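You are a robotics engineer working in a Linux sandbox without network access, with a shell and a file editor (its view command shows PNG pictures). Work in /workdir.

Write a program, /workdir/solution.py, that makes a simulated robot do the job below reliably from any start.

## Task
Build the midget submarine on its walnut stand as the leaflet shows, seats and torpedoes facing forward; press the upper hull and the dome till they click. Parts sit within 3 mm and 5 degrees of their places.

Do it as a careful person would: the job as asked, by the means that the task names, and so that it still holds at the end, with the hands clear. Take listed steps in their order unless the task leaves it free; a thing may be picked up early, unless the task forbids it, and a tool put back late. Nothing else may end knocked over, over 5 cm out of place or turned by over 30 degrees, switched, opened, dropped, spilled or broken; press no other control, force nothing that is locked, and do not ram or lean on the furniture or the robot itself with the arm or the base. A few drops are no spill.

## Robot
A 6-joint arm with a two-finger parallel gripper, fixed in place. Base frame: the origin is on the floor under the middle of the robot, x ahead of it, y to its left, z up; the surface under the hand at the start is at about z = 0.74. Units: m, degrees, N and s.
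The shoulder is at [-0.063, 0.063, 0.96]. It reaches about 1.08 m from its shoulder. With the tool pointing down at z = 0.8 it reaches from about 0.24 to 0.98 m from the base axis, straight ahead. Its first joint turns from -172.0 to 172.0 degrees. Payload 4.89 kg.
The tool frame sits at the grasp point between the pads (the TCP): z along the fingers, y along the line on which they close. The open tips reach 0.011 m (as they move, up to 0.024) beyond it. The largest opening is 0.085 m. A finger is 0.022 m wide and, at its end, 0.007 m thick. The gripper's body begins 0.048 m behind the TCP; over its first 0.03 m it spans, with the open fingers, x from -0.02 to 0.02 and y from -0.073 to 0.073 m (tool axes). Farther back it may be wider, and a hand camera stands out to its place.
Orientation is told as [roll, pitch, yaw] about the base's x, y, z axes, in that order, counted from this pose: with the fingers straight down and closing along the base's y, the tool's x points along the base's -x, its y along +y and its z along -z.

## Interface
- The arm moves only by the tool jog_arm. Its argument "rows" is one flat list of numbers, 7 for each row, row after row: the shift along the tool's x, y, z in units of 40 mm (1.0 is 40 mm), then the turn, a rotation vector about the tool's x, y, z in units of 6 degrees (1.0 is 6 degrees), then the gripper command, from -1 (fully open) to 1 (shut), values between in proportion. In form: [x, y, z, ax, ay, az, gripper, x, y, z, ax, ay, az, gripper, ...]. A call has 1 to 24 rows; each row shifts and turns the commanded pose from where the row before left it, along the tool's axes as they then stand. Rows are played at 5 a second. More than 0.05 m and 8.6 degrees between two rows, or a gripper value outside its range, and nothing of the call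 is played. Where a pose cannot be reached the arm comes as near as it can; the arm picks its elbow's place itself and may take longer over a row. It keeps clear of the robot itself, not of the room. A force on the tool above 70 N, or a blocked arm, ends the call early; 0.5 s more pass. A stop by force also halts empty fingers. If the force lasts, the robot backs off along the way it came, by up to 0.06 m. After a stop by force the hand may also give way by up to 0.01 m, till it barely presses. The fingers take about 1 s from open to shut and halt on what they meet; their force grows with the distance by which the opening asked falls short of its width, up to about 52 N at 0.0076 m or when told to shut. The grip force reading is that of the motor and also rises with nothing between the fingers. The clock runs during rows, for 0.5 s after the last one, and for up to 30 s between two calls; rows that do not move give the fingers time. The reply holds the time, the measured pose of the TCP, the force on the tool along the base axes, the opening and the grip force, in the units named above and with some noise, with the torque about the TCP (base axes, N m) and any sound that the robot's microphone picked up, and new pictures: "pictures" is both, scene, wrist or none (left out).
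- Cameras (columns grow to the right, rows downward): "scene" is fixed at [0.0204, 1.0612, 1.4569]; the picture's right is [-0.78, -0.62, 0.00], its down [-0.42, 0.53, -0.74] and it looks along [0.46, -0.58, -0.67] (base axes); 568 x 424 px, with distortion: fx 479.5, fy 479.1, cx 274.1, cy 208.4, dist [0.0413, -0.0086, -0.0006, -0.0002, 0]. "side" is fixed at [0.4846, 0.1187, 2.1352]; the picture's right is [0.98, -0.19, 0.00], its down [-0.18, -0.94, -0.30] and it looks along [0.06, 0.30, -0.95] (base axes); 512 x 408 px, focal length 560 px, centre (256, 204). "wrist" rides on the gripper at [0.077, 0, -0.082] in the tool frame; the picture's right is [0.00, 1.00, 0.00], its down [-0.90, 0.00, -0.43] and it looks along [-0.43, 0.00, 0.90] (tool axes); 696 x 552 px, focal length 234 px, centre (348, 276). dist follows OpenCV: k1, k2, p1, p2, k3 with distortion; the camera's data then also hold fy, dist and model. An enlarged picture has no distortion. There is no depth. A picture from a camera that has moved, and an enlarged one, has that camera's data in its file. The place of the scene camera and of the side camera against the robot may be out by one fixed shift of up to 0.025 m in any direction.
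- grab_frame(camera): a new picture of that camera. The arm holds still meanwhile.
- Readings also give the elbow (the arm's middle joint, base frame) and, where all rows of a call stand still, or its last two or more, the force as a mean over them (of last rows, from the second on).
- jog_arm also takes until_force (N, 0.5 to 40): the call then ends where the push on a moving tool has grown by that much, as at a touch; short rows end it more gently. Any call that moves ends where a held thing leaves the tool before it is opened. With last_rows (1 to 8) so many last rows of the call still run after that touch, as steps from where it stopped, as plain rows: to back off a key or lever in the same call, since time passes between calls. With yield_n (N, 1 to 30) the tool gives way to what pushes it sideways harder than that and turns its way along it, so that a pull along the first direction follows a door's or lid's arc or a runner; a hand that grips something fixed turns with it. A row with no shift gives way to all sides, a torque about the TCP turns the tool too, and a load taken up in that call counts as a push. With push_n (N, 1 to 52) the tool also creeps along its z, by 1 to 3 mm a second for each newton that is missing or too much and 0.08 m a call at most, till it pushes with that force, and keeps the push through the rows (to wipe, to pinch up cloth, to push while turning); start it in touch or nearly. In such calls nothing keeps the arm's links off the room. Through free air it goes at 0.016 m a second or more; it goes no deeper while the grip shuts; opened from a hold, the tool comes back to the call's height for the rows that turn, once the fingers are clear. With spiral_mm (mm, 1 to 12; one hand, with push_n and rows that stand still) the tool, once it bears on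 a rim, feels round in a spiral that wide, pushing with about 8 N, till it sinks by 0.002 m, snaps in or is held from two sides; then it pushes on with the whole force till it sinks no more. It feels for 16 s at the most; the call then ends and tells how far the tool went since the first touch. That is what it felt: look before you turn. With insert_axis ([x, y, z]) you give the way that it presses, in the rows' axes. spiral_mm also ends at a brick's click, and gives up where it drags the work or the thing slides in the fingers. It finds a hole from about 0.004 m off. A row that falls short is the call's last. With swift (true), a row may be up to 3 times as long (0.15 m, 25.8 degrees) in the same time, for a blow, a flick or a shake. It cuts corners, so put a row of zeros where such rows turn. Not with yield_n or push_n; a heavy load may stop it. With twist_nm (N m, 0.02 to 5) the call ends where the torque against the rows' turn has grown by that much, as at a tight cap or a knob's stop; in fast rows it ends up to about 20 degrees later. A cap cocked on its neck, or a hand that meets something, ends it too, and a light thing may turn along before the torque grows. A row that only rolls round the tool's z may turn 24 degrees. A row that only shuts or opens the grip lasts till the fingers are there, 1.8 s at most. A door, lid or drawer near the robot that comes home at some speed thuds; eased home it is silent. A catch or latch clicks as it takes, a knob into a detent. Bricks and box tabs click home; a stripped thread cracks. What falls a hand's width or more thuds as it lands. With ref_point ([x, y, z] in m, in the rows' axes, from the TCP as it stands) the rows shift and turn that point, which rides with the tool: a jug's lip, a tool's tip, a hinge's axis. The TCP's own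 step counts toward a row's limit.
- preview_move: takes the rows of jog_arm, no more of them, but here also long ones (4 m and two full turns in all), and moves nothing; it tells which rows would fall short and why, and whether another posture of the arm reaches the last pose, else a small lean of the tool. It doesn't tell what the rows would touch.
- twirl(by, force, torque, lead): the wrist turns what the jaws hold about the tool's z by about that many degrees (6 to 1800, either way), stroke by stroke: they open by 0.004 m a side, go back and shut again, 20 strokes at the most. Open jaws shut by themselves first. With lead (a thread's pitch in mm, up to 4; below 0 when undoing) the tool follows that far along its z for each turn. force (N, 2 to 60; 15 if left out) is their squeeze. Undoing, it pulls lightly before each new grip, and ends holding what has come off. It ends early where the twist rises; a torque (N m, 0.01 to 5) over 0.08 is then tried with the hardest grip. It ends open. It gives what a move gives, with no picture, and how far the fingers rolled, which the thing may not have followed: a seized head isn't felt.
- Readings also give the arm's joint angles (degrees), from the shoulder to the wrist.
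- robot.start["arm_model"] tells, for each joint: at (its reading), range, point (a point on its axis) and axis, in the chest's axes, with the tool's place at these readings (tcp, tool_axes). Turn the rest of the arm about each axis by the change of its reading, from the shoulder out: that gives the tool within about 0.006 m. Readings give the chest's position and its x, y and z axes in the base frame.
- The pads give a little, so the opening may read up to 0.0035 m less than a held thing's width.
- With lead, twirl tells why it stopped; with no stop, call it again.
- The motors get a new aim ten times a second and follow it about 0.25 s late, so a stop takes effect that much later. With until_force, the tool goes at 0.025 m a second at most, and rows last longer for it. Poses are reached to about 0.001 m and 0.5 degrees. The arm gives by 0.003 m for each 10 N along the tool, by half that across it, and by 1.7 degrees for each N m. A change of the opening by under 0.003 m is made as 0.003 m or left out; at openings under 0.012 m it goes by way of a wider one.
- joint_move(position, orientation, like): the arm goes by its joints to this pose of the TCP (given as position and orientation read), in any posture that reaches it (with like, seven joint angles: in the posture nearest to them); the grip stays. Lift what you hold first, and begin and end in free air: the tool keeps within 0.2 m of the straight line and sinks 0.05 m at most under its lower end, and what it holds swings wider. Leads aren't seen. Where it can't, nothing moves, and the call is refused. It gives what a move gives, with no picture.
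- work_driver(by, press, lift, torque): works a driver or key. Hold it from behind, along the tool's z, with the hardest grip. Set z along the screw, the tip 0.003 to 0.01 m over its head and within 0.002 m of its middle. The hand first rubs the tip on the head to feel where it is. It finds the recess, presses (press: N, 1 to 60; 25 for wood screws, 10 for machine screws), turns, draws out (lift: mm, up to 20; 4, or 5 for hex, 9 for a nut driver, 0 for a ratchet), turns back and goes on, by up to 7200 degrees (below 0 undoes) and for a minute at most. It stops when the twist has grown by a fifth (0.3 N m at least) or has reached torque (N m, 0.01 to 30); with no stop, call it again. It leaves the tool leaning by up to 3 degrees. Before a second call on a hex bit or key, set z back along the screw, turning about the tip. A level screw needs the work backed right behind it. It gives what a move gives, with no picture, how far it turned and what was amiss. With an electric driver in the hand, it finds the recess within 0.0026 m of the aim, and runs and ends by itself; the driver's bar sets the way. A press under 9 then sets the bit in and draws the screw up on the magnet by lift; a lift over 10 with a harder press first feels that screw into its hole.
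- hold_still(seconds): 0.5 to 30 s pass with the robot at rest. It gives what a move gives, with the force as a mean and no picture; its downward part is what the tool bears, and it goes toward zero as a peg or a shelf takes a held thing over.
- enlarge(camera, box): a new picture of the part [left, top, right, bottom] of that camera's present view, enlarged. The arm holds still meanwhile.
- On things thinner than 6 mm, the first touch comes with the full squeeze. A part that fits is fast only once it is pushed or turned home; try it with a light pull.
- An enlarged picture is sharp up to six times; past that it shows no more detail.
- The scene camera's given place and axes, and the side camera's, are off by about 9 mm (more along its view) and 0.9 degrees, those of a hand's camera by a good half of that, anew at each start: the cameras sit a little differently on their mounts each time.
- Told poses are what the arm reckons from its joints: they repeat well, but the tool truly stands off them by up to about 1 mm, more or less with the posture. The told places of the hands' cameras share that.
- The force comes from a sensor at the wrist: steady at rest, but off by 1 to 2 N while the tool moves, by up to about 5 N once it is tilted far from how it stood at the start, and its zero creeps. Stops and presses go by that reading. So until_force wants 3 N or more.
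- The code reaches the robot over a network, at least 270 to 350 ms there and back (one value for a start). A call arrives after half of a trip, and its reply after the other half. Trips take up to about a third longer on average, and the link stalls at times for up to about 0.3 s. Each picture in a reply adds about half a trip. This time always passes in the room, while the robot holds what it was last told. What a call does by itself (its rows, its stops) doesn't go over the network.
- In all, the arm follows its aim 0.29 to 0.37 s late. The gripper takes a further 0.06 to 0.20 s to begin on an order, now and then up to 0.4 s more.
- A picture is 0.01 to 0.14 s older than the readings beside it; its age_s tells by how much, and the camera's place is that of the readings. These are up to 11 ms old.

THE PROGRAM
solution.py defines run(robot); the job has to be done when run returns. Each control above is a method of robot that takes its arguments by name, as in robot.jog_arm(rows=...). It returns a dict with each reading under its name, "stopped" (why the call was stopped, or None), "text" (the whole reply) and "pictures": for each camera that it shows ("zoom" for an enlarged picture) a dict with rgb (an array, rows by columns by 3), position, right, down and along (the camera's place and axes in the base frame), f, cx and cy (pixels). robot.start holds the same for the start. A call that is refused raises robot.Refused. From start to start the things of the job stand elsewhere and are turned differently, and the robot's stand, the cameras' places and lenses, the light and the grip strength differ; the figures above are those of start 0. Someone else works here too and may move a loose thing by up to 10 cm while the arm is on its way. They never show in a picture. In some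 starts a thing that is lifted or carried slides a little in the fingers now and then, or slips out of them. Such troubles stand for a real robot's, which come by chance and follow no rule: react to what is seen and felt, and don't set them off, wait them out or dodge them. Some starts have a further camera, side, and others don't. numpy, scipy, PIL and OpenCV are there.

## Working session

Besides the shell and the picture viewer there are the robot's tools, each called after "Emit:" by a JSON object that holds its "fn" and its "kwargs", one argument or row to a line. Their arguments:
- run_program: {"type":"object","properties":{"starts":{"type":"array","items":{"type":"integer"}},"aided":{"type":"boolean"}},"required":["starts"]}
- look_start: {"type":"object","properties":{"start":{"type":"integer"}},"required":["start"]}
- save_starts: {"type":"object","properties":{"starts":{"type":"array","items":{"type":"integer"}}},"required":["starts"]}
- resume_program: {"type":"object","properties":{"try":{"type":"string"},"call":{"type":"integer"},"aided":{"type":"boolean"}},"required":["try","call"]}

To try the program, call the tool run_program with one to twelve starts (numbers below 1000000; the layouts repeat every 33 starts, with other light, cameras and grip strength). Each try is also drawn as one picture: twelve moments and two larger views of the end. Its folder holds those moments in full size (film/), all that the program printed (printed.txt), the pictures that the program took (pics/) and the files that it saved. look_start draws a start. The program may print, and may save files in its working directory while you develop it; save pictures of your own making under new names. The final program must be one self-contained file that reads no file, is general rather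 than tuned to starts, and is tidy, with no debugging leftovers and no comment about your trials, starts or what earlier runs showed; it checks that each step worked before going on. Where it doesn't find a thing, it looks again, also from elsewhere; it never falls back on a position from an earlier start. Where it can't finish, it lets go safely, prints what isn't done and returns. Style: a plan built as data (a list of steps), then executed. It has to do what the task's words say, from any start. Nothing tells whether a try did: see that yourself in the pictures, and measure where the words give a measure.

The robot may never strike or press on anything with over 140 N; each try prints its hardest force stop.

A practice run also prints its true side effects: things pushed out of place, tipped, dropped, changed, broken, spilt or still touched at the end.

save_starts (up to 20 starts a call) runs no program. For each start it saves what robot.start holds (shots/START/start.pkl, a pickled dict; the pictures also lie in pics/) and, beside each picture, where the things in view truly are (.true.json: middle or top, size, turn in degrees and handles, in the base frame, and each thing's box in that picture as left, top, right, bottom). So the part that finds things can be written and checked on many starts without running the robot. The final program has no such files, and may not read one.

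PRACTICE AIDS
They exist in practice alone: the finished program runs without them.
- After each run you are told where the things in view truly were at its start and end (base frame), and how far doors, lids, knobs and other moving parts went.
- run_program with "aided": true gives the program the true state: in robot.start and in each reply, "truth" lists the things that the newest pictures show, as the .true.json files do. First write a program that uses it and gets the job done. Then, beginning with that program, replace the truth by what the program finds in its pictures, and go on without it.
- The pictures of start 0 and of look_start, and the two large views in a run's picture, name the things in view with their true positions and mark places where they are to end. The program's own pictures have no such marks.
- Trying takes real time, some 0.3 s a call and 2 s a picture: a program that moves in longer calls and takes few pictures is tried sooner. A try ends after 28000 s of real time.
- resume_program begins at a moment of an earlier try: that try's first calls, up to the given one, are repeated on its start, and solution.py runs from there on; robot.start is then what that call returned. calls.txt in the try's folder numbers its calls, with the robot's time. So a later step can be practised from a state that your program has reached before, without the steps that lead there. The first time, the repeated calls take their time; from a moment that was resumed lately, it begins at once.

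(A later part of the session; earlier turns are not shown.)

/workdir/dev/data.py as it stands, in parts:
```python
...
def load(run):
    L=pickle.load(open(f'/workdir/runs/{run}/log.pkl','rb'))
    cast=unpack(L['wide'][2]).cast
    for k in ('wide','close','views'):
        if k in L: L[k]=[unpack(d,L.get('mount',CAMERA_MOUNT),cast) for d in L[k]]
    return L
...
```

```bash
cd /workdir; cat src/50_fit.py src/55_search.py src/58_ground.py
```

```text
# ---------------------------------------------------------------- fitting a model to pictures

Fit = namedtuple("Fit", "pose support length drift")


def hidden(points, view, blockers):
    """Which points lie behind the hand or behind other things, given as (shape, pose)."""
    behind = np.zeros(len(points), bool)
    for shape, pose in [(gripper(round(view.opening)), view.tool), *blockers]:
        eye, local = carry(inverse(pose), view.eye), carry(inverse(pose), points)
        behind |= shape.cast(eye, unit(local - eye))[0] < np.linalg.norm(local - eye, axis=1) - 0.3
    return behind


def edge_offsets(view, points, along, across, reach):
    """How far across from each point the picture shows an edge, and how clearly."""
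    pixel = np.median(np.linalg.norm(points - view.eye, axis=1)) / view.f
    step = max(pixel / 2, reach / 25)
    width = max(2, round(max(1.5 * pixel, reach / 8) / step))
    steps = np.arange(-int(reach / step) - width - 1, int(reach / step) + width + 2) * step
    pixels = view.project(points[:, None, None] + across[:, None, None] * steps[:, None, None]
                          + along[:, None, None] * np.array([-0.4, 0, 0.4])[:, None])
    sums = np.cumsum(np.pad(sample(view.shades, pixels).mean(2), ((0, 0), (1, 0), (0, 0))), 1)
    means = (sums[:, width:] - sums[:, :-width]) / width
    change = means[:, width + 1:] - means[:, :-width - 1]
    change = np.linalg.norm(change - 0.6 * change.mean(2, keepdims=True), axis=2)
    before, here, after = change[:, :-2], change[:, 1:-1], change[:, 2:]
    steps = steps[width + 1:-width - 1]
    peaks = here * ((here >= before) & (here > after))
    pick = np.arange(len(points)), (peaks / (peaks + 1) * np.exp(-(steps / reach) ** 2)).argmax(1)
    fraction = (before - after)[pick] / (2 * (before - 2 * here + after)[pick] - 1e-9)
    strength = peaks[pick] ** 2
    return steps[pick[1]] + np.clip(fraction, -1, 1) * step, strength / (strength + 0.2) * (strength > 0.015)


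def fit(shape, guess, views, blockers=(), reaches=(3, 2, 1.2, 0.7), slack=(10, 10, 10, 30, 30, 30), axes=np.eye(3)):
    """Moves a shape till its edges lie on those in the pictures.

    The slack tells how far the guess may be off along and about the axes, in millimetres and degrees.
    Each camera may drift a little too; the drift of the last one is returned.
    """
    pose, drifts = guess, np.zeros((len(views), 3))
    hold = np.zeros((6 + drifts.size, 6 + drifts.size))
    hold[:3, :3] = axes / np.square(slack[:3]) @ axes.T
    hold[3:6, 3:6] = axes / np.radians(slack[3:]) ** 2 @ axes.T
    hold[6:, 6:] = np.eye(drifts.size) / 0.2 ** 2
    spacing = np.clip(shape.radius / 25, 0.9, 3.5)
    for stage, reach in enumerate(reaches):
        if stage % 2 == 0:
            outlines = []
            for view in views:
                outline = shape.outline(carry(inverse(pose), view.eye), spacing)
                points = carry(pose, outline.points)
                seen = view.shows(view.project(points), 4)
                seen[seen] = ~hidden(points[seen], view, blockers)
                outlines.append([v[seen] for v in outline])
        middle, rows = carry(pose, shape.middle), []
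        for k, (view, (points, along, across)) in enumerate(zip(views, outlines)):
            if len(points) > 5:
                points, along, across = carry(pose, points), along @ pose[:3, :3].T, across @ pose[:3, :3].T
                slopes = np.c_[across, np.cross(points - middle, across), np.zeros((len(points), drifts.size))]
                slopes[:, 6 + 3 * k:9 + 3 * k] = -across
                grain = np.linalg.norm(points - view.eye, axis=1) / view.f
                rows.append((slopes, *edge_offsets(view, points - drifts[k], along, across, max(reach, 1.5 * grain.min())), grain))
        if not rows:
            return Fit(guess, 0.0, 0.0, np.zeros(3))
        slopes, offsets, clarity, grain = map(np.concatenate, zip(*rows))
        gone = np.r_[middle - carry(guess, shape.middle), spin_vector(pose @ inverse(guess)), drifts.ravel()]
        change, tolerance = np.zeros(len(gone)), np.maximum(0.35 * reach, 0.6 * grain)
        for _ in range(6):
            weights = clarity / (1 + ((offsets - slopes @ change) / tolerance) ** 2) ** 2 / (0.1 + grain ** 2)
            weighted = slopes.T * weights
            change = np.linalg.solve(weighted @ slopes + hold, weighted @ offsets - hold @ gone)
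        pose = shift(change[:3]) @ about(middle, frame(spin(change[3:6]))) @ pose
        drifts += change[6:].reshape(-1, 3)
    close = np.exp(-((offsets - slopes @ change) / np.maximum(0.35, grain)) ** 2)
    return Fit(pose, np.mean(close * np.minimum(2 * clarity, 1)), len(close) * spacing / len(views), drifts[-1])


# ---------------------------------------------------------------- searching for things

RANDOM = np.random.default_rng(0)
COLOUR_STEPS = (np.sinh(np.linspace(-2.4, 2.4, 57)) / 5, np.sinh(np.linspace(-2.7, 2.1, 57)) / 5,
                np.linspace(-1.6, 1.1, 22))
SIGHTS = unit([(np.sqrt(1 - z * z) * np.cos(2.4 * k), np.sqrt(1 - z * z) * np.sin(2.4 * k), z)
               for k, z in enumerate(np.linspace(-0.99, 0.99, 90))])
QUARTER_TURNS = Rotation.create_group("O").as_matrix()


@lru_cache(maxsize=None)
def evidence_table():
    """For each paint and colour code, from -1 to 1, how much the colour speaks for the paint."""
    red, blue, light = (v.ravel() for v in np.meshgrid(*COLOUR_STEPS, indexing="ij"))
    likely = []
    for shade, lit in np.array(list(PAINTS.values())):
        level, *hue, red_spread, blue_spread = (np.interp(light, (shade[0], lit[0]), ends) for ends in zip(shade, lit))
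        off = ((light - level) / 0.12) ** 2 + ((red - hue[0]) / red_spread) ** 2 + ((blue - hue[1]) / blue_spread) ** 2
        likely.append((1 + off / 6) ** -4.5 / (red_spread * blue_spread * (lit[0] - shade[0] + 0.3)))
    likely = np.array(likely)
    usual = 0.5 * likely[0] + 0.2 * likely[1] + 0.3 * likely.mean(0) + 0.05
    return np.pad(np.tanh(0.5 * np.log(likely / usual)), ((0, 0), (0, 2))).astype(np.float32)


EXPLAINED, UNSEEN = np.prod([len(steps) for steps in COLOUR_STEPS]) + np.arange(2)


def silhouette(view, shape, pose):
    mask = np.zeros(view.rgb.shape[:2], np.uint8)
    for solid in shape.solids:
        points = carry(pose, solid.points)
        points = points[(points - view.eye) @ view.pose[:3, 2] > 12]
        if len(points):
            cv2.fillConvexPoly(mask, cv2.convexHull(np.round(view.project(points)).astype(np.int32)), 1)
    return mask


class Evidence:
    """The colour codes of a view, less those that the hand and known things account for."""

    def __init__(self, view, known=()):
        self.view = view
        codes = np.ravel_multi_index([np.searchsorted((steps[1:] + steps[:-1]) / 2, view.colours[..., k])
                                      for k, steps in enumerate(COLOUR_STEPS)], [len(s) for s in COLOUR_STEPS])
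        self.codes = np.pad(codes.astype(np.int32), 1, constant_values=UNSEEN)
        self.cover(gripper(round(view.opening)), view.tool)
        for thing in known:
            self.explain(thing)

    def explain(self, thing):
        if self.view.shows(self.view.project(carry(thing.pose, thing.kind.outermost)), -100).any():
            codes = self.codes[1:-1, 1:-1]
            where = np.nonzero(cv2.dilate(silhouette(self.view, thing.kind.shape, thing.pose), np.ones((3, 3))))
            likely = thing.kind.likeness[codes[where]] > -0.9
            codes[where] = np.where(likely & (codes[where] != UNSEEN), EXPLAINED, codes[where])

    def cover(self, shape, pose):
        self.codes[1:-1, 1:-1][silhouette(self.view, shape, pose) > 0] = UNSEEN

    def at(self, pixels):
        pixels = np.clip(pixels + 1.5, 0, self.view.size + 1).astype(int)
        return self.codes[pixels[..., 1], pixels[..., 0]]


def ground_level(mat, points):
    """The height of the mat or of the table under each point."""
    on_mat = (np.abs(carry(inverse(mat), points)[..., :2]) < MAT[:2]).all(-1)
    return mat[2, 3] - MAT[2] * ~on_mat


class Kind:
    """A sort of thing: its shape, how it looks and rests, and the turns that leave it the same."""

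    def __init__(self, name, solids, grips=(), twins=(), axle=None):
        self.name, self.solids, self.axle, self.grips = name, solids, axle, grips
        self.twins = [np.eye(4), *twins]

    @cached_property
    def shape(self):
        return Shape(self.solids())

    @cached_property
    def outermost(self):
        return self.shape.corners[np.unique((SIGHTS @ self.shape.corners.T).argmax(1))]

    @cached_property
    def fine_skin(self):
        return self.shape.skin(2.5)

    @cached_property
    def coarse_skin(self):
        return self.shape.skin(8.0)

    @cached_property
    def likeness(self):
        return evidence_table()[[solid.paint for solid in self.shape.solids]].max(0)

    @cached_property
    def balance(self):
        """The centre of the shape's volume."""
        points = np.stack(np.meshgrid(*np.linspace(self.shape.low, self.shape.high, 22)[1:-1].T), -1).reshape(-1, 3)
        return points[self.shape.clearance(points, 1.0) < 0].mean(0)

    @cached_property
    def footings(self):
        """The directions in which it can rest on a plane, and by how many degrees it may tilt on each."""
        hull = Solid(self.shape.corners, "mat")
        found = []
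        for k, normal in enumerate(hull.normals):
            ends = hull.points[hull.edges[(hull.edges[:, 2:] == k).any(1), :2]] - self.balance
            height = ends[0, 0] @ normal
            outward = unit(np.cross(ends[:, 1] - ends[:, 0], normal))
            outward *= np.sign(np.sum(outward * (ends[:, 0] - ends.mean((0, 1))), 1))[:, None]
            found.append((normal, np.degrees(np.arctan2(np.sum(outward * ends[:, 0], 1).min(), height))))
        return [(normal, margin) for normal, margin in found if margin > 0]

    @cached_property
    def looks(self):
        """From each sight: points on the visible surface about the middle, their paints, and the area."""
        shape, found = self.shape, []
        for sight in SIGHTS:
            axes = swing(Z, sight)[:3, :3]
            eye = shape.middle + sight * (200 + 2 * shape.radius)
            flat = (shape.corners - shape.middle) @ axes[:, :2]
            hull = cv2.convexHull(flat.astype(np.float32))
            pitch = np.sqrt(cv2.contourArea(hull) / 400)
            grid = np.meshgrid(*[np.arange(low - pitch / 2, high + pitch, pitch) for low, high in zip(flat.min(0), flat.max(0))])
            grid = np.stack(grid, -1).reshape(-1, 2) @ axes[:, :2].T
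            rays = unit(shape.middle + grid + RANDOM.uniform(-0.3, 0.3, grid.shape) * pitch - eye)
            depth, paint, _ = shape.cast(eye, rays)
            hits = np.flatnonzero(paint >= 0)
            chosen = np.resize(RANDOM.permutation(hits), 300)
            found.append((eye + rays[chosen] * depth[chosen, None] - shape.middle, paint[chosen], len(hits) * pitch ** 2))
        return [np.array(column) for column in zip(*found)]

    def nearest_twin(self, pose, like):
        """The pose that looks the same as this one and is turned the least from another."""
        poses = [pose @ twin for twin in self.twins]
        if self.axle is not None:
            for k, twin in enumerate(poses):
                R = twin[:3, :3].T @ like[:3, :3]
                sine = self.axle @ (R - R.T)[(2, 0, 1), (1, 2, 0)]
                poses[k] = twin @ turn(self.axle, np.degrees(np.arctan2(sine, np.trace(R) - self.axle @ R @ self.axle)))
        return min(poses, key=lambda twin: apart(twin, like)[1])

    def same(self, A, B, distance, degrees):
        A, middle = self.nearest_twin(A, B), shift(self.shape.middle)
        return bool(np.all(np.less(apart(A @ middle, B @ middle), (distance, degrees))))


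def colour_scores(kind, turns, middles, evidence, count):
    """For many poses: the area whose colours speak for the kind, and the whole area seen."""
    points, paints, areas = kind.looks
    table, totals = evidence_table(), np.zeros((3, len(turns)))
    for item in evidence:
        view = item.view
        reach = kind.shape.radius * view.f / np.linalg.norm(middles - view.eye, axis=1)
        rows = np.flatnonzero(view.shows(view.project(middles), -reach[:, None] / 2))
        if len(rows):
            sight = (((view.eye - middles[rows])[:, None] @ turns[rows])[:, 0] @ SIGHTS.T).argmax(1)
            codes = item.at(view.project(points[sight, :count] @ turns[rows].transpose(0, 2, 1) + middles[rows, None]))
            seen = (codes != UNSEEN).mean(1)
            totals[:, rows] += table[paints[sight, :count], codes].mean(1) * areas[sight], seen * areas[sight], seen
    return totals[:2] / np.maximum(totals[2], min(len(evidence), 2.5))


def climb(kind, turns, middles, evidence, mat, schedule):
    """Improves poses by trial: the schedule gives the size of the steps and how many poses go on."""
    def rate(turns, middles, count):
        corners = (kind.outermost - kind.shape.middle) @ turns.transpose(0, 2, 1) + middles[:, None]
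        gaps = (corners[..., 2] - ground_level(mat, corners)).min(1)
        middles[:, 2] -= np.minimum(gaps, 0)
        area, whole = colour_scores(kind, turns, middles, evidence, count)
        return area - whole * 0.02 * np.clip(gaps, 0, 6)

    scores = rate(turns, middles, 50)
    for step, keep in schedule:
        order = np.argsort(-scores)[:20 * keep]
        rivals = np.linalg.norm(middles[order, None] - middles[order], axis=2) < 0.8 * kind.shape.radius
        order = order[np.tril(rivals, -1).sum(1) < 0.6 * keep][:keep]
        tries = 1 + 900 // keep
        size = RANDOM.normal(size=(len(order), tries, 6)) * RANDOM.uniform(0.2, 1, (len(order), tries, 1)) * step
        size[:, 0] = 0
        size[:, ::2, (2, 3, 4)] = 0
        size[..., 2] *= 0.6
        twists = Rotation.from_rotvec(size[..., 3:].reshape(-1, 3) * 1.5 / kind.shape.radius).as_matrix()
        turns = twists @ np.repeat(turns[order], tries, 0)
        middles = (middles[order, None] + size[..., :3]).reshape(-1, 3)
        scores = rate(turns, middles, int(np.clip(200 / step, 50, 300)))
        best = np.arange(len(order)) * tries + scores.reshape(-1, tries).argmax(1)
        turns, middles, scores = turns[best], middles[best], scores[best]
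    poses = []
    for k in np.argsort(-scores):
        pose = frame(turns[k], middles[k]) @ shift(-kind.shape.middle)
        if not any(kind.same(pose, other, 0.3 * kind.shape.radius, 25) for other in poses):
            poses.append(pose)
    return poses


def scatter(kind, evidence, mat, centre, extent, count):
    """Random resting poses where the kind's colours show, within the extent about a centre on the mat."""
    cells = np.stack(np.meshgrid(*[np.arange(c - e, c + e, 4.0) for c, e in zip(centre, extent)], [0]), -1)
    cells = carry(mat, cells.reshape(-1, 3))
    cells[:, 2] = ground_level(mat, cells) + min(12, np.ptp(kind.outermost[:, 2]) * 0.7)
    paints, shares = np.unique(kind.looks[1], return_counts=True)
    likeness = np.maximum(evidence_table()[paints[shares > 0.12 * shares.sum()]].max(0), 0)
    codes = np.array([item.at(item.view.project(cells)) for item in evidence])
    chance = (likeness[codes].sum(0) / np.maximum((codes != UNSEEN).sum(0), 2)) ** 3 + 1e-9
    spots = cells[RANDOM.choice(len(cells), count, p=chance / chance.sum())]
    downs, margins = map(np.array, zip(*kind.footings))
    rests = np.array([swing(down, -Z)[:3, :3] for down in (*downs, -Z)])
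    weights = np.r_[margins / margins.sum(), 0.6]
    yaws = Rotation.from_rotvec(np.outer(RANDOM.uniform(0, 2 * np.pi, count), Z)).as_matrix()
    turns = yaws @ rests[RANDOM.choice(len(rests), count, p=weights / weights.sum())]
    turns[:count // 6] = Rotation.random(count // 6, RANDOM).as_matrix()
    inside = kind.looks[0].reshape(-1, 3)
    middles = spots - 0.8 * (turns @ inside[RANDOM.integers(len(inside), size=count), :, None])[..., 0]
    corners = (kind.outermost - kind.shape.middle) @ turns.transpose(0, 2, 1) + middles[:, None]
    middles[:, 2] -= (corners[..., 2] - ground_level(mat, corners)).min(1)
    return turns, middles


Find = namedtuple("Find", "pose worth support match")


def best_views(kind, pose, evidence, count):
    """The evidence that shows the most of a thing."""
    def gain(item):
        seen = item.at(item.view.project(carry(pose, kind.outermost))) != UNSEEN
        return seen.mean() ** 2 * item.view.f / np.linalg.norm(carry(pose, kind.shape.middle) - item.view.eye)

    return sorted((item for item in evidence if gain(item) > 0), key=gain, reverse=True)[:count]


def judge(kind, guess, evidence, blockers, reaches=(3, 2, 1.2, 0.7)):
    """Fits a guess to the edges and rates it by edges and colours."""
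    evidence = best_views(kind, guess, evidence, 6 if kind.shape.radius > 60 else 4)
    if len(evidence) < 2:
        return Find(guess, -1.0, 0.0, -1.0)
    pose, support, length, _ = fit(kind.shape, guess, [item.view for item in evidence], blockers, reaches)
    area, whole = colour_scores(kind, pose[None, :3, :3], carry(pose, [kind.shape.middle]), evidence, 300)[:, 0]
    match = area / max(whole, 1.0)
    return Find(pose, (support - 0.35) * np.sqrt(length / (8 * kind.shape.radius)) + 0.5 * match, support, match)


def search(kind, evidence, mat, blockers, centre=(0, 20), extent=(520, 280)):
    """The best pose for a thing of this kind in a region of the mat's plane."""
    scale = np.clip(kind.shape.radius / 20, 1, 3)
    schedule = [(6 * scale, 120), (4 * scale, 80), (3 * scale, 60), (2 * scale, 40), (2, 30), (1.5, 24), (1, 20)]
    guesses = climb(kind, *scatter(kind, evidence, mat, centre, extent, 4000), evidence, mat, schedule)
    best = max((judge(kind, guess, evidence, blockers) for guess in guesses[:6]), key=lambda find: find.worth)
    return disambiguate(kind, best, evidence, mat, blockers)


def disambiguate(kind, best, evidence, mat, blockers):
    """Tries the other ways round in which a thing would fill about the same room."""
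    size, middle = kind.shape.high - kind.shape.low, kind.shape.middle
    poses = []
    for R in QUARTER_TURNS:
        pose = best.pose @ about(middle, frame(R))
        if np.abs(np.log(np.abs(R) @ size / size)).max() < 0.4 and not any(kind.same(pose, p, 99, 10) for p in poses):
            poses.append(pose)
    evidence = best_views(kind, best.pose, evidence, 6)
    scale = np.clip(kind.shape.radius / 40, 1, 3)
    turns, middles = np.array([p[:3, :3] for p in poses]), np.array([carry(p, middle) for p in poses])
    guesses = climb(kind, turns, middles, evidence, mat, [(step * scale, 30) for step in (3, 2, 1.5, 1, 0.7)])
    return max([best] + [judge(kind, guess, evidence, blockers) for guess in guesses[:5]], key=lambda find: find.worth)


# ---------------------------------------------------------------- what else is on the table

def raised_points(views, mat):
    """Features that two views agree on and that stand above the table, off the mat."""
    sift, matcher, features = cv2.SIFT_create(500), cv2.BFMatcher(), []
    for view in views:
        keys, marks = sift.detectAndCompute(view.rgb, 1 - silhouette(view, gripper(round(view.opening)), view.tool))
        if len(keys) > 10:
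            features.append((view.eye, view.rays(np.array([key.pt for key in keys])), marks))
    found = [np.zeros((0, 3))]
    for (a, rays_a, marks_a), (b, rays_b, marks_b) in itertools.combinations(features, 2):
        if 100 < np.linalg.norm(a - b) < 320:
            pairs = [(m.queryIdx, m.trainIdx) for m, rival in matcher.knnMatch(marks_a, marks_b, 2)
                     if m.distance < 0.8 * rival.distance]
            i, j = np.array(pairs, int).reshape(-1, 2).T
            normal = np.cross(rays_a[i], rays_b[j])
            depth = np.sum(np.cross(b - a, rays_b[j]) * normal, 1) / (np.sum(normal ** 2, 1) + 1e-9)
            found.append((a + rays_a[i] * depth[:, None])[(np.abs(unit(normal) @ (b - a)) < 2) & (depth > 50)])
    points = carry(inverse(mat), np.concatenate(found))
    beyond = (np.abs(points[:, :2]) - MAT[:2]).max(1)
    return points[(beyond > 0) & (beyond < 300) & (points[:, 2] > 0) & (points[:, 2] < 250)]


def find_leaflet(views, mat):
    """The wedge under the leaning leaflet, in the mat's frame; None if there is no such card."""
    points, best = raised_points(views, mat), []
    for _ in range(300 if len(points) > 30 else 0):
        a, b, c = points[RANDOM.choice(len(points), 3, replace=False)]
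        normal = unit(np.cross(b - a, c - a))
        if 0.2 < abs(normal[2]) < 0.95:
            best = max(best, points[np.abs((points - a) @ normal) < 2.5], key=len)
    if len(best) < 30:
        return None
    normal = np.linalg.svd(best - best.mean(0), full_matrices=False)[2][2]
    normal *= np.sign(normal[2])
    side = unit(np.cross(Z, normal))
    slope = np.cross(normal, side)
    foot = best.mean(0) - slope * (best[:, 2].mean() + MAT[2]) / slope[2]
    ends = np.percentile((best - foot) @ side, (0.5, 99.5)) + (-35, 35)
    card = np.array([foot + side * end + slope * rise for end in ends for rise in (0, 340)])
    return Shape([Solid(np.r_[card, card * (1, 1, 0) - Z * (MAT[2] + 1)], "table")])


def paint_votes(evidence, points, paint):
    """In how many views each point has the colour of a paint."""
    return sum(evidence_table()[PAINT_INDEX[paint]][item.at(item.view.project(points))] > 0 for item in evidence)


def mat_cells(mat, pitch):
    return carry(mat, np.stack(np.meshgrid(*[np.arange(pitch / 2 - half, half, pitch) for half in MAT[:2]], [0]), -1)[:, :, 0])


def find_rests(evidence, mat):
    """The wooden rests on the mat, each as a block over its foot."""
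    def wooden(points):
        wood = paint_votes(evidence, points, "wood")
        return (wood >= 2) & (wood > 3 * paint_votes(evidence, points, "mat"))

    cells = mat_cells(mat, 2.0)
    feet = cv2.morphologyEx(wooden(cells + Z).astype(np.uint8), cv2.MORPH_OPEN, np.ones((2, 2)))
    count, labels = cv2.connectedComponents(cv2.dilate(feet, np.ones((5, 5))))
    rests = []
    for foot in (cells[(labels == k) & (feet > 0)] for k in range(1, count)):
        if len(foot) >= 8:
            height = 5 + 3 * sum(wooden(foot + Z * level).mean() > 0.25 for level in (5, 8, 11))
            rests.append(Shape([Solid((foot[:, None] + box(1, 1, (0, height))).reshape(-1, 3), "wood")]))
    return rests
```

```bash
cd /workdir; cat src/60_plan.py src/65_world.py src/70_holds.py; cat solution.py; cat dev/t_plan.py; cat dev/data.py
```

```text
# ---------------------------------------------------------------- the plan

Grip = namedtuple("Grip", "axis width patch cost")


def grip(axis, x, y, z, cost=0.0):
    """A grip across a box: the pads close along the axis, on the box's two faces."""
    corners = box(x, y, z)
    patch = np.stack(np.meshgrid(*np.linspace(corners.min(0), corners.max(0), 11).T), -1).reshape(-1, 3)
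    return Grip(axis, np.ptp(corners @ axis), patch - np.outer((patch - patch.mean(0)) @ axis, axis), cost)


def half_turn(axis, through=(0, 0, 0)):
    return about(through, turn(axis, 180))


STAND = Kind("stand", stand)
NAMEPLATE = Kind("nameplate", nameplate,
                 [grip(Y, 10, 1.83, (2, 21)), grip(X, 35.05, 1.5, (1, 21), 3), grip(Z, 10, 1.5, (0, 21.9), 3)],
                 [half_turn(axis, (0, 0, 10.95)) for axis in (X, Y, Z)])
LOWER_HULL = Kind("lower hull", lower_hull, [grip(Y, (2, 22), 24, (-12, -3))])
UPPER_HULL = Kind("upper hull", upper_hull, [grip(Y, (-3, 17), 5, (27, 32.5)), grip(Y, (0, 20), 24, (3, 6), 3)])
MOTOR = Kind("motor", motor,
             [grip(X, 10.55, 6, (14, 25)), grip(Y, 7, 10.55, (18.55, 18.55), 0.5), grip(X, 11.6, 12, (1, 13)),
              grip(Y, 11, 12.6, (1, 13)), grip(Z, 8, 0, (0, 29.1), 1)], [half_turn(Z)])
ENGINE = Kind("engine", engine,
              [grip(Y, 12, 12.6, (1, 22)), grip(X, 17.6, 12, (1, 22), 0.2), grip(Z, 12, 5, (0, 27.7), 1)], [half_turn(Z)])
BATTERY = Kind("battery", battery,
               [grip(Y, 13, 12.6, (1, 24)), grip(X, 13.6, 12, (1, 24), 0.2), grip(Z, 13, 12, (0, 24.5), 1)], [half_turn(Z)])
SEAT = Kind("seat", seat,
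            [grip(Y, (-9.5, 8.5), 10.55, (16, 21)), grip(Y, 10, 12.6, (1, 15.5)), grip(X, 10.55, 12, (1, 15.5), 0.2)])
BULKHEAD = Kind("bulkhead", bulkhead,
                [grip(Y, 2, 19.5, (13, 18)), grip(X, 2.15, 12, (2, 28), 1), grip(Z, 1.5, 5, (0, 31.85), 2)], [half_turn(Z)])
FIN = Kind("tail fin", fin,
           [grip(Y, 12, 6.45, (1, 10.5)), grip(X, 14, 6, (1, 10.5), 0.5), grip(Y, (-13, 1), 1.86, (13, 27), 1.5),
            grip(Z, (-13, -4), 1.5, (0, 33.7), 3)])
CASING = Kind("bow casing", casing,
              [grip(Y, (-15, 7), 8.93, (1, 12)), grip(Z, (-15, 7), 8, (0, 12.6), 0.5), grip(X, 30.85, 1.9, (1, 12), 1)])
TOWER = Kind("conning tower", tower,
             [grip(Y, (-8, 16), 15, (1, 31)), grip(Z, 5, 5, (0, 38), 2), grip(X, (-40.4, 42), 3, (1, 31), 2)])
MAST = Kind("air mast", mast, [grip(Y, 0, 8, (36.3, 39.7)), grip(Y, 0, 4.92, (15, 33))], axle=Z)
PERISCOPE = Kind("periscope", periscope, [grip(Y, 0, 5.48, (16, 34))], axle=Z)
DOME = Kind("dome", dome, [grip(Y, 0, 10.9, (1, 9))], axle=Z)
PROPELLER = Kind("propeller", propeller, [grip(Y, 5.5, 14.9, 0), grip(X, 6, 9, 9, 1)], [half_turn(Z)], axle=X)
TORPEDO = Kind("torpedo", torpedo, [grip(Y, (-3, 17), 9.08, 0)], axle=X)

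# The order in which things are looked for: the large and the plainly coloured first.
INVENTORY = (STAND, LOWER_HULL, UPPER_HULL, TORPEDO, TORPEDO, TOWER, BATTERY, BATTERY, MOTOR, ENGINE, SEAT, SEAT,
             NAMEPLATE, PROPELLER, BULKHEAD, BULKHEAD, CASING, FIN, DOME, MAST, PERISCOPE)

# A part goes to its place in the carrier's frame, along a way, for the last so many millimetres in a guide.
Step = namedtuple("Step", "label kind carrier place depth way click", defaults=(-Z, False))
PLAN = [
    Step("nameplate", NAMEPLATE, STAND, (0, -12.3, 17.5), 5.3),
    Step("lower hull", LOWER_HULL, STAND, (0, 40, 71.8), 8),
    Step("motor", MOTOR, LOWER_HULL, (-71, 0, POCKET_FLOOR), 12),
    Step("engine", ENGINE, LOWER_HULL, (-38, 0, POCKET_FLOOR), 12),
    Step("aft battery", BATTERY, LOWER_HULL, (63, 0, POCKET_FLOOR), 12),
    Step("fore battery", BATTERY, LOWER_HULL, (94, 0, POCKET_FLOOR), 12),
    Step("aft seat", SEAT, LOWER_HULL, (2, 0, POCKET_FLOOR), 12),
    Step("fore seat", SEAT, LOWER_HULL, (27, 0, POCKET_FLOOR), 12),
    Step("aft bulkhead", BULKHEAD, LOWER_HULL, (-14.5, 0, POCKET_FLOOR), 12),
    Step("fore bulkhead", BULKHEAD, LOWER_HULL, (43.5, 0, POCKET_FLOOR), 12),
    Step("upper hull", UPPER_HULL, LOWER_HULL, (0, 0, 0), 20, click=True),
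    Step("tail fin", FIN, UPPER_HULL, (-135, 0, 18), 7),
    Step("bow casing", CASING, UPPER_HULL, (90, 0, 26.8), 7),
    Step("conning tower", TOWER, UPPER_HULL, (12, 0, 26.8), 7),
    Step("air mast", MAST, TOWER, (-28, 0, 17.95), 13.9),
    Step("periscope", PERISCOPE, TOWER, (28, 0, 17.95), 13.9),
    Step("dome", DOME, TOWER, (0, 0, 31.85), 6.2, click=True),
    Step("propeller", PROPELLER, LOWER_HULL, (-171, 0, -2.1), 15, way=X),
    Step("port torpedo", TORPEDO, LOWER_HULL, (10, CRADLE_Y, -15.3), 10),
    Step("starboard torpedo", TORPEDO, LOWER_HULL, (10, -CRADLE_Y, -15.3), 10),
]


# ---------------------------------------------------------------- the bench as it is known

class Thing:
    """A thing on the bench; the parts that are mounted on it move along with it."""

    def __init__(self, kind, pose):
        self.kind, self.pose, self.riders, self.mounted = kind, pose, [], False

    @property
    def middle(self):
        return carry(self.pose, self.kind.shape.middle)

    def move(self, pose):
        for rider in self.riders:
            rider.move(pose @ inverse(self.pose) @ rider.pose)
        self.pose = pose


class Bench:
    """The mat, the things, and the rests and the leaflet that are to be left alone."""

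    def __init__(self, mat):
        self.mat, self.things, self.fixtures = mat, [], []
        self.add_fixture(Shape([Solid(box(*MAT[:2], (-MAT[2], 0)), "mat")]), mat)

    def add_fixture(self, shape, pose):
        self.fixtures.append(Thing(Kind("fixture", lambda: shape.solids), pose))

    def others(self, *left_out):
        return [thing for thing in self.things + self.fixtures[1:] if thing not in left_out]

    def blockers(self, *left_out):
        return [(thing.kind.shape, thing.pose) for thing in self.others(*left_out)]

    def obstacles(self, centre, *left_out):
        """Points on everything round a centre, close together where it is near."""
        rim = self.fixtures[0].kind.shape.lines[:2]
        points = [carry(self.mat, np.linspace(*rim, 300).reshape(-1, 3))]
        for thing in self.others(*left_out):
            near = thing.kind.shape.clearance(carry(inverse(thing.pose), [centre]), 70)[0] < 70
            fine = carry(thing.pose, thing.kind.fine_skin if near else np.zeros((0, 3)))
            points += [fine[np.linalg.norm(fine - centre, axis=1) < 70], carry(thing.pose, thing.kind.coarse_skin)]
        points = np.concatenate(points)
        distance = np.linalg.norm(points - centre, axis=1)
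        return points[(distance < 330) & (points[:, 2] > centre[2] - 60 + 0.3 * distance)]

    def clearance(self, points, limit, *left_out):
        """How far each point is from the nearest thing or from the ground, up to the limit."""
        flat = points.reshape(-1, 3)
        gaps = np.minimum(flat[:, 2] - ground_level(self.mat, flat), limit)
        for thing in self.others(*left_out):
            corners = carry(thing.pose, thing.kind.outermost)
            rows = np.flatnonzero(flat[:, 2] < corners[:, 2].max() + limit)
            rows = rows[((flat[rows] > corners.min(0) - limit) & (flat[rows] < corners.max(0) + limit)).all(1)]
            gaps[rows] = np.minimum(gaps[rows], thing.kind.shape.clearance(carry(inverse(thing.pose), flat[rows]), limit))
        return gaps.reshape(points.shape[:-1])


# ---------------------------------------------------------------- choosing how to hold a part

FRONT_CELL, FRONT_CORNER = 0.5, np.array([-70.0, 0.0])
LEAST_BITE = 1.8
REGRASP_COST = 5.0


@lru_cache(maxsize=None)
def hand_front(opening, margin):
    """Over the tool's x and |y|: how far along its z the hand reaches, kept clear by a margin."""
    x, y = np.meshgrid(np.arange(380), np.arange(180), indexing="ij")
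    cells = (np.stack([x, y], -1) + 0.5) * FRONT_CELL + FRONT_CORNER
    front = np.full(x.shape, -1e4, np.float32)
    for solid in gripper(opening).solids:
        under = ((cells >= solid.low[:2]) & (cells <= solid.high[:2])).all(-1)
        lift = np.where(np.abs(solid.normals[:, 2]) < 1e-6, 1e-6, solid.normals[:, 2])
        levels = -(cells[under] @ solid.normals[:, :2].T + solid.offsets) / lift
        top, bottom = levels[:, lift > 0].min(1), levels[:, lift < 0].max(1)
        front[under] = np.maximum(front[under], np.where(top >= bottom, top, -1e4))
    if not margin:
        return front

    def widened(front, by):
        return cv2.dilate(front, np.ones((2 * round(by / FRONT_CELL) + 1,) * 2)) + 0.7 * by

    return np.maximum(widened(front, margin), widened(np.where(front < -45, front, -1e4), 4 * margin))


def advance(tools, points, front):
    """How far each tool may go along its z before the hand meets a point."""
    room = np.full(len(tools), 99.0)
    for first in range(0, len(tools) if len(points) else 0, 100):
        some = tools[first:first + 100].astype(np.float32)
        local = (points.astype(np.float32) - some[:, None, :3, 3]) @ some[:, :3, :3]
        i = np.clip((local[..., 0] - FRONT_CORNER[0]) / FRONT_CELL, 0, front.shape[0] - 1).astype(int)
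        j = np.minimum(np.abs(local[..., 1]) / FRONT_CELL, front.shape[1] - 1).astype(int)
        room[first:first + 100] = (local[..., 2] - front[i, j]).min(1)
    return room


def along_z(tools, distances):
    tools = tools.copy()
    tools[..., :3, 3] += tools[..., :3, 2] * np.asarray(distances)[..., None]
    return tools


# The tool's frames about a part, with the span by which the TCP may go on from each: from the least
# that still bites to the most that is of use.
Holds = namedtuple("Holds", "frames width least most cost")


@lru_cache(maxsize=None)
def holds_of(kind):
    rows = []
    for axis, width, patch, cost in kind.grips:
        centre, tip = patch.mean(0), tip_depth(width)
        wider = kind.fine_skin[np.abs((kind.fine_skin - centre) @ axis) > width / 2 + 0.7]
        start = frame(np.array([np.cross(axis, np.roll(axis, 1)), axis, np.roll(axis, 1)]).T, centre)
        for degrees, flip in itertools.product(range(0, 360, 15), (0, 180)):
            tool = start @ turn(Y, degrees) @ turn(Z, flip)
            local = carry(inverse(tool), patch)
            first, last = np.percentile(local[np.abs(local[:, 0]) < 10.5, 2], (10, 100))
            most = min(np.clip(last + 1, first + 7, first + 18) - tip,
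                       advance(tool[None], wider, hand_front(round(width), 0))[0] - 0.6,
                       advance(tool[None], kind.fine_skin, hand_front(min(round(width + 2.5), 85), 0))[0] - 0.6)
            if most >= first + LEAST_BITE - tip:
                rows.append((tool, width, first + LEAST_BITE - tip, most, cost))
    return Holds(*map(np.array, zip(*rows)))


Rating = namedtuple("Rating", "cost depth opening")


def rate_holds(bench, linkage, thing, poses, gaps, way=-Z, wanted=True):
    """For each pose of a part and each hold: the cost, the depth and the opening of the free hand.

    The gaps list (room on each side of the part, cost); the part comes or leaves along the way.
    """
    holds = holds_of(thing.kind)
    tools = poses[:, None] @ holds.frames
    rating = Rating(*np.full((3, *tools.shape[:2]), np.inf))
    tilt = np.degrees(np.arccos(np.clip(-tools[..., 2, 2], -1, 1)))
    i, h = np.nonzero((tilt < 80) & wanted)
    tools, tilt = tools[i, h], tilt[i, h]
    deepest = along_z(tools, holds.most[h])
    _, slack, housings = linkage.solve(deepest)
    possible = (linkage.reaches(deepest, 2) & linkage.reaches(along_z(deepest, -30), 2)
                & linkage.reaches(shift(-30 * way) @ deepest, 2))
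    possible[possible] = bench.clearance(housings[possible], 80, thing).min(1, initial=80) > 72
    base = holds.cost[h] + (tilt / 32) ** 2 + np.exp(-np.maximum(slack, 0) / 8)
    points = bench.obstacles(carry(poses[0], thing.kind.shape.middle), thing)
    for width in np.unique(holds.width):
        rows = np.flatnonzero(possible & (holds.width[h] == width))
        shut = np.minimum.reduce([advance(shift(-back * way) @ tools[rows], points, hand_front(round(width), 1))
                                  for back in (0, 10)] + [holds.most[h[rows]]])
        for gap, extra in gaps:
            opening = min(round(width + 2 * gap), FULL_OPENING)
            depth = np.minimum(shut, advance(tools[rows], points, hand_front(opening, 1)))
            corners = np.r_[gripper(opening).corners, gripper(round(width)).corners]
            placed = corners @ tools[rows, :3, :3].transpose(0, 2, 1) + deepest[rows, None, :3, 3]
            above = placed[..., 2] - ground_level(bench.mat, placed) - np.where(corners[:, 2] < -45, 6, 1.2)
            depth = np.minimum(depth, holds.most[h[rows]] - above.min(1) / tools[rows, 2, 2])
            spare = depth - holds.least[h[rows]]
            cost = np.where(spare >= 0, base[rows] + extra + (np.maximum(5 - spare, 0) / 4) ** 2, np.inf)
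            better = cost < rating.cost[i[rows], h[rows]]
            for column, values in zip(rating, (cost, depth, np.full(len(rows), opening))):
                column[i[rows[better]], h[rows[better]]] = values[better]
    return rating


PICK_GAPS = ((5, 0), (2.5, 0.5), (1.3, 2))
RELEASE_GAPS = ((3, 0), (1.8, 0.3))

# One carry of a part: where it is taken to be, the hold, where it goes, and the openings before and after.
Carry = namedtuple("Carry", "source hold width goal opening release final cost")


def variants(kind, pose):
    """Poses that differ only by a turn about the part's axle, one of them with its y level."""
    if kind.axle is None:
        return [pose]
    R, across = pose[:3, :3], np.cross(kind.axle, Y)
    if abs(R[2] @ kind.axle) < 0.99:
        pose = pose @ turn(kind.axle, np.degrees(np.arctan2(-R[2] @ Y, R[2] @ across)))
    return [pose @ turn(kind.axle, degrees) for degrees in range(0, 360, 10)]


def resting_poses(kind, spot):
    """The ways in which a part can safely be set down on a spot."""
    poses = []
    for down, margin in sorted(kind.footings, key=lambda footing: -footing[1])[:6]:
        if margin > 14:
            pose = swing(down, -Z) @ shift(-kind.shape.middle)
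            pose = shift(0, 0, (kind.shape.corners - kind.shape.middle).dot(down).max()) @ pose
            poses += [shift(spot) @ turn(Z, yaw) @ pose for yaw in range(0, 360, 15)]
    return np.array(poses)


def plan_carry(bench, linkage, thing, goals, way, free_spots):
    """The first carry of the cheapest way to one of the goals, by way of the mat where need be."""
    holds = holds_of(thing.kind)
    sources, goals = np.array(variants(thing.kind, thing.pose)), np.array(goals)
    take = rate_holds(bench, linkage, thing, sources, PICK_GAPS)
    put = rate_holds(bench, linkage, thing, goals, RELEASE_GAPS, way)
    direct = put.cost.min(0)
    options = [(put.cost, put, goals, True)]
    if (take.cost.min(0) + direct).min() > REGRASP_COST + 1:
        stages = [resting_poses(thing.kind, spot) for spot in free_spots()]
        stages = [(poses, rate_holds(bench, linkage, thing, poses, PICK_GAPS[:2])) for poses in stages if len(poses)]
        onward = direct
        for _ in range(3):
            costs = [rating.cost + REGRASP_COST + (rating.cost + onward).min(1, keepdims=True) for _, rating in stages]
            onward = np.min([direct] + [cost.min(0) for cost in costs], axis=0)
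        options += [(cost, rating, poses, False) for cost, (poses, rating) in zip(costs, stages)]
    cost, put, goals, final = min(options, key=lambda option: (take.cost.min(0) + option[0].min(0)).min())
    turned = np.arccos(np.clip((np.einsum("aij,bij->ab", sources[:, :3, :3], goals[:, :3, :3]) - 1) / 2, -1, 1))
    facing = (sources[:, None] @ holds.frames)[..., :3, 0] @ bench.mat[:3, 1]
    total = (take.cost + 0.15 * facing)[:, None] + cost + 0.1 * turned[..., None]
    s, g, h = np.unravel_index(total.argmin(), total.shape)
    if not np.isfinite(total[s, g, h]):
        raise Trouble("there is no way to hold it")
    hold = along_z(holds.frames[h], min(take.depth[s, h], put.depth[g, h]))
    return Carry(sources[s], hold, holds.width[h], goals[g], take.opening[s, h], put.opening[g, h], final, total[s, g, h])
import sys,pickle,time; sys.path.insert(0,'/workdir/dev')
from sol import *
np.set_printoptions(suppress=True,precision=2,linewidth=160)
def pack(v): return dict(png=cv2.imencode('.jpg',v.rgb,[cv2.IMWRITE_JPEG_QUALITY,98,cv2.IMWRITE_JPEG_SAMPLING_FACTOR,cv2.IMWRITE_JPEG_SAMPLING_FACTOR_444])[1],f=v.f,centre=v.centre,tool=v.tool,opening=v.opening)
def run(robot):
    arm=Arm(robot); cam=Camera(arm)
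    mat=rough_mat([View(p) for p in robot.start['pictures'].values()])
    ahead=np.degrees(np.arctan2(mat[1,1],mat[0,1]))
    wide=[];close=[]
    for spot,heading,slant,rise in (((-200,-20),-70,35,20),((-150,0),0,35,25),((0,-60),0,-5,5),((150,0),30,15,10),((200,-20),80,35,20)):
        target=carry(mat,(*spot,0)); pose=cam.stance(target,ahead+heading,slant,270,rise)
        if not arm.linkage.reaches(pose[None])[0]: print('unreach',spot)
        arm.move(pose); p0=arm.pose
        wide.append(cam.shoot()); close.append(cam.shoot((174,30),2))
        arm.play([],1); print('settle',np.array(apart(p0,arm.pose)),np.array(apart(pose,arm.pose)))
    log=dict(wide=[pack(v) for v in wide],close=[pack(v) for v in close],rough=mat); pickle.dump(log,open('log.pkl','wb'))
    t=time.process_time()
    try:
        cam.mount,mat=calibrate(wide,close,mat)
    except Trouble as e: print(e)
    d=inverse(CAMERA_MOUNT)@cam.mount
    print('cal',np.degrees(spin_vector(d)),d[:3,3],mat[:3,3],np.degrees(spin_vector(mat)),time.process_time()-t)
    views=[]
    for v,slant0,us in ((-70,25,(400,200,0,-200,-400)),(130,5,(-400,-200,0,200,400))):
        for u in us:
            target=carry(mat,(u,v,0))
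            for slant in range(slant0,60,5):
                pose=cam.stance(target,ahead,slant,265,25)
                if arm.linkage.reaches(pose[None],10)[0]: break
            arm.move(pose)
            views+=[cam.shoot((x,15),2) for x in ((0,348) if abs(u)<300 else (174,0 if u>0 else 348))]
    log.update(views=[pack(v) for v in views],mat=mat,mount=cam.mount); pickle.dump(log,open('log.pkl','wb'))
    print(arm.reply['time_s'])
import sys; sys.path.insert(0,'/workdir/dev')
from data import *
class R: start=pickle.load(open('/workdir/shots/17/start.pkl','rb'))
LK=Linkage(R.start)
def survey(name):
    L=loadcal(name); mat=L['mat']; B=Bench(mat); V=L['views']+L['close']; ev=[Evidence(v) for v in V]
    lf=find_leaflet(V,mat); B.add_fixture(lf,mat)
    for e in ev: e.cover(lf,mat)
    for kind in INVENTORY:
        f=search(kind,ev,mat,B.blockers()); th=Thing(kind,kind.nearest_twin(f.pose,mat)); B.things.append(th)
        print(kind.name,'%.2f %.2f %.2f tilt %d'%(f.worth,f.support,f.match,angle(th.pose[:3,2],Z)),end='; ')
        for e in ev: e.explain(th)
    for r in find_rests(ev,mat): B.add_fixture(r,np.eye(4)); print(carry(inverse(mat),r.middle).round(),end='')
    print()
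    return B
def simulate(B):
    for st in PLAN:
        th=next(t for t in B.things if t.kind is st.kind and not t.mounted); car=next(t for t in B.things if t.kind is st.carrier)
        goal=car.pose@shift(st.place); goals=[g for tw in st.kind.twins for g in variants(st.kind,goal@tw)]
        for n in range(4):
            t=time.time()
            try: c=plan_carry(B,LK,th,goals,car.pose[:3,:3]@st.way,lambda:[carry(B.mat,(-180,-110,0)),carry(B.mat,(-280,-110,0))])
            except Trouble as e: print(st.label,'FAIL',e); th.pose=goal; break
            a,b=c.source@c.hold,c.goal@c.hold
            print('%-18s cost %.1f final %d w %.1f open %d/%d tilt %d -> %d tip %s axis %s %.1fs'%(st.label,c.cost,c.final,c.width,c.opening,c.release,angle(a[:3,2],-Z),angle(b[:3,2],-Z),carry(c.hold,(0,0,tip_depth(c.width))),c.hold[:3,1].round(),time.time()-t))
            th.pose=c.goal
            if c.final: break
        th.mounted=True
if __name__=='__main__':
    for n in sys.argv[1:]: simulate(survey(n))
import sys,pickle,time,glob; sys.path.insert(0,'/workdir/dev')
from sol import *
from tools import sheet
np.set_printoptions(suppress=True,precision=2,linewidth=170)
def unpack(d,mount=CAMERA_MOUNT,cast=None):
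    p=dict(rgb=cv2.imdecode(d['png'],1),f=d['f'],cx=d['centre'][0]+.5,cy=d['centre'][1]+.5,right=X,down=Y,along=Z,position=X)
    v=View(p,d.get('cast',cast)); v.pose,v.tool,v.opening=d['tool']@mount,d['tool'],d['opening']; return v
def load(run):
    L=pickle.load(open(f'/workdir/runs/{run}/log.pkl','rb'))
    cast=unpack(L['wide'][2]).cast
    for k in ('wide','close','views'):
        if k in L: L[k]=[unpack(d,L.get('mount',CAMERA_MOUNT),cast) for d in L[k]]
    return L
def dots(im,q,c=(255,0,255)):
    q=np.round(q).astype(int); ok=(q[:,0]>=0)&(q[:,1]>=0)&(q[:,0]<im.shape[1])&(q[:,1]<im.shape[0]); im[q[ok,1],q[ok,0]]=c; return im
def loadcal(run):
    import os
    L=load(run); fn=f'/workdir/runs/{run}/cal.pkl'
    if not os.path.exists(fn): pickle.dump(calibrate(L['wide'],L['close'],L['rough']),open(fn,'wb'))
    L['mount'],L['mat']=pickle.load(open(fn,'rb'))
    for v in L['wide']+L['close']+L['views']: v.pose=v.tool@L['mount']
    return L
def crop(v,c,span_,n=200,shapes=(),gamma=.75):
    z=unit(c-v.eye); x=unit(np.cross(z,Z if abs(z[2])<.97 else Y)); R=np.array([x,np.cross(z,x),z]).T; f=n*np.linalg.norm(c-v.eye)/span_
    K=lambda f,c:np.array([[f,0,c[0]],[0,f,c[1]],[0,0,1]]); cc=np.array([n/2-.5]*2)
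    im=cv2.warpPerspective(v.rgb,K(v.f,v.centre)@v.pose[:3,:3].T@R@np.linalg.inv(K(f,cc)),(n,n),flags=cv2.INTER_CUBIC|cv2.WARP_INVERSE_MAP)
    im=(255*(im/255.)**gamma).astype('u1')
    for (sh,T),col in zip(shapes,[(255,0,255),(255,255,0),(0,255,255)]*9):
        P=(carry(T,sh.outline(carry(inverse(T),v.eye),span_/n*3).points)-v.eye)@R; dots(im,P[:,:2]/P[:,2:]*f+cc,col)
    return im
def seeing(views,c,n=4,margin=20):
    vs=[v for v in views if v.shows(v.project(c),margin)]
    return sorted(vs,key=lambda v:np.linalg.norm(v.eye-c)/v.f)[:n]
import json
NAMES={'lower hull':lower_hull,'blue electric motor':motor,'green diesel engine':engine,'cream bulkhead':bulkhead,'crew seat':seat,'red battery bank':battery,'conning tower':tower,'silver periscope':periscope,'black air mast':mast,'bow casing':casing,'tail fin':fin,'ring propeller':propeller,'red-nosed torpedo':torpedo}
def truth(k):
    T={}
    for fn in glob.glob(f'/workdir/shots/{k%33}/pics/*.true.json'):
        for t in json.load(open(fn))['things']: T[(t['name'],tuple(t['centre']))]=t
    return list(T.values())
```

View /workdir/start0/pics/000_scene.png

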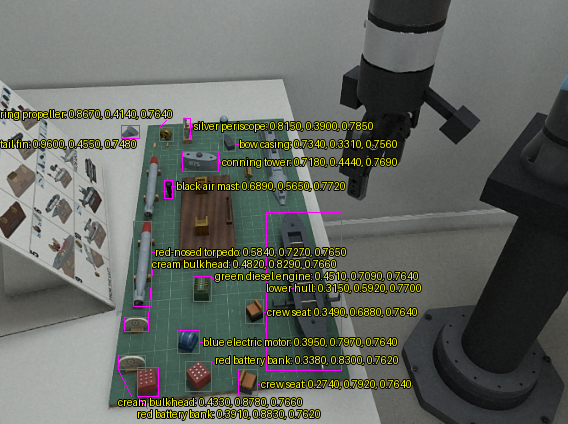

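```bash
cd /workdir; df -h . | tail -1; du -sh runs shots dev; ls runs; ls runs/008_start9 runs/008_start9/pics | head -30; head -12 runs/008_start9/calls.txt; cat runs/008_start9/printed.txt; du -sh runs/008_start9/pics; python3 -c "
import pickle;s=pickle.load(open('shots/9/start.pkl','rb'));print(s.keys());print(s['arm_model']['range'])"; cat dev/tools.py
```

```text
/dev/vda        252G  2.2G   79G   3% /
505M	runs
119M	shots
175M	dev
003_start0
004_start0
005_start9
006_start9
007_start9
008_start10
008_start2
008_start27
008_start9
runs/008_start9:
cal.pkl
calls.txt
film
film.png
log.pkl
pics
printed.txt
solution.py

runs/008_start9/pics:
000_scene.json
000_scene.png
000_side.json
000_side.png
000_wrist.json
000_wrist.png
002_zoom.json
002_zoom.png
003_zoom.json
003_zoom.png
007_zoom.json
007_zoom.png
008_zoom.json
008_zoom.png
012_zoom.json
012_zoom.png
013_zoom.json
013_zoom.png
017_zoom.json
1 3.0 s jog_arm
2 3.3 s enlarge
3 3.8 s enlarge
4 5.1 s jog_arm
5 8.4 s jog_arm
6 8.8 s enlarge
7 9.3 s enlarge
8 10.6 s jog_arm
9 13.3 s jog_arm
10 13.6 s enlarge
11 14.1 s enlarge
12 15.4 s jog_arm
settle [0.41 0.1 ] [0.67 0.31]
settle [0.22 0.14] [0.87 0.27]
settle [0.14 0.  ] [0.71 0.36]
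settle [0.22 0.1 ] [0.91 0.34]
settle [0.17 0.1 ] [1.11 0.27]
cal [-0.7  -0.32 -2.5 ] [-4.04 10.06  2.22] [602.09 518.73 746.54] [  0.     0.   -42.64] 2.25569127
59.7
19M	runs/008_start9/pics
dict_keys(['stopped', 'text', 'time_s', 'position', 'orientation', 'wrist_force', 'moment', 'opening', 'finger_force', 'joint angles', 'elbow', 'chest position', 'chest axes', 'pictures', 'arm_model'])
[[-170.0, 170.0], [-95.0, 112.0], [0.0, 0.0], [2.0, 164.0], [-66.0, 273.0], [-170.0, 170.0], [-175.0, 175.0]]
import sys; sys.path.insert(0,'/workdir/dev')
from lib import *
import cv2
def sheet(ims,cols,fn,scale=1.0,labels=None):
    ims=[cv2.resize(np.ascontiguousarray(i),None,fx=scale,fy=scale,interpolation=cv2.INTER_AREA if scale<1 else cv2.INTER_CUBIC) for i in ims]
    h=max(i.shape[0] for i in ims); w=max(i.shape[1] for i in ims)
    rows=(len(ims)+cols-1)//cols
    out=np.zeros((rows*h,cols*w,3),'u1')
    for k,i in enumerate(ims):
        if i.ndim==2: i=np.dstack([i]*3)
        i=i.copy()
        cv2.putText(i,str(labels[k] if labels else k),(3,16),0,.55,(255,255,0),1)
        out[k//cols*h:k//cols*h+i.shape[0],k%cols*w:k%cols*w+i.shape[1]]=i
    cv2.imwrite(fn,out[...,::-1])
T9=dict(motor=(-255.5,-15.6,14),battery=(-181.5,-20.6,12),seat=(-186.5,56.4,14),engine=(-235.5,75.4,14),bulk=(-254.5,150.4,16),
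 torpa=(-175,150,15),torpb=(-50,150,15),pa=(-42,45,25),slot=(15,-15,15),pb=(88,45,25),mast=(190.5,91.4,22),dome=(208,53,10),peri=(289.5,75.4,35),
 tower=(355.5,-22.6,19),fin=(264.5,-37.6,17),casing=(186.5,-39.6,6),plate=(150,-57,10),prop=(75.5,-45.6,14),
 up4=(310,-130,15),up3=(230,-130,20),up2=(150,-130,20),up1=(70,-130,15),lo4=(-60,-111,25),lo3=(-140,-111,25),lo2=(-220,-111,25),lo1=(-315,-111,25))
def virt(v,X,span,n=400,h=None,gain=True):
    """virtual upright camera centred on X, span mm wide"""
    h=h or n
    z=np.array(X,float)-v['t']; d=np.linalg.norm(z); z/=d
    x=np.cross(z,[0,0,1]) if abs(z[2])<.97 else np.cross(z,[0,1,0]); x/=np.linalg.norm(x); y=np.cross(z,x)
    R=np.array([x,y,z]).T; f=n*d/span; c=np.array([n/2-.5,h/2-.5])
    K=lambda f,c:np.array([[f,0,c[0]],[0,f,c[1]],[0,0,1]])
    H=K(v['f'],v['c'])@v['R'].T@R@np.linalg.inv(K(f,c))
    im=cv2.warpPerspective(v['rgb'],H,(n,h),flags=cv2.INTER_CUBIC|cv2.WARP_INVERSE_MAP)
    if gain: im=(255*(im/255.)**.7).astype('u1')
    return dict(rgb=im,R=R,t=v['t'],f=f,c=c)
def vp(v,X):
    Y=(np.asarray(X,float)-v['t'])@v['R']; return Y[...,:2]/Y[...,2:]*v['f']+v['c']
```

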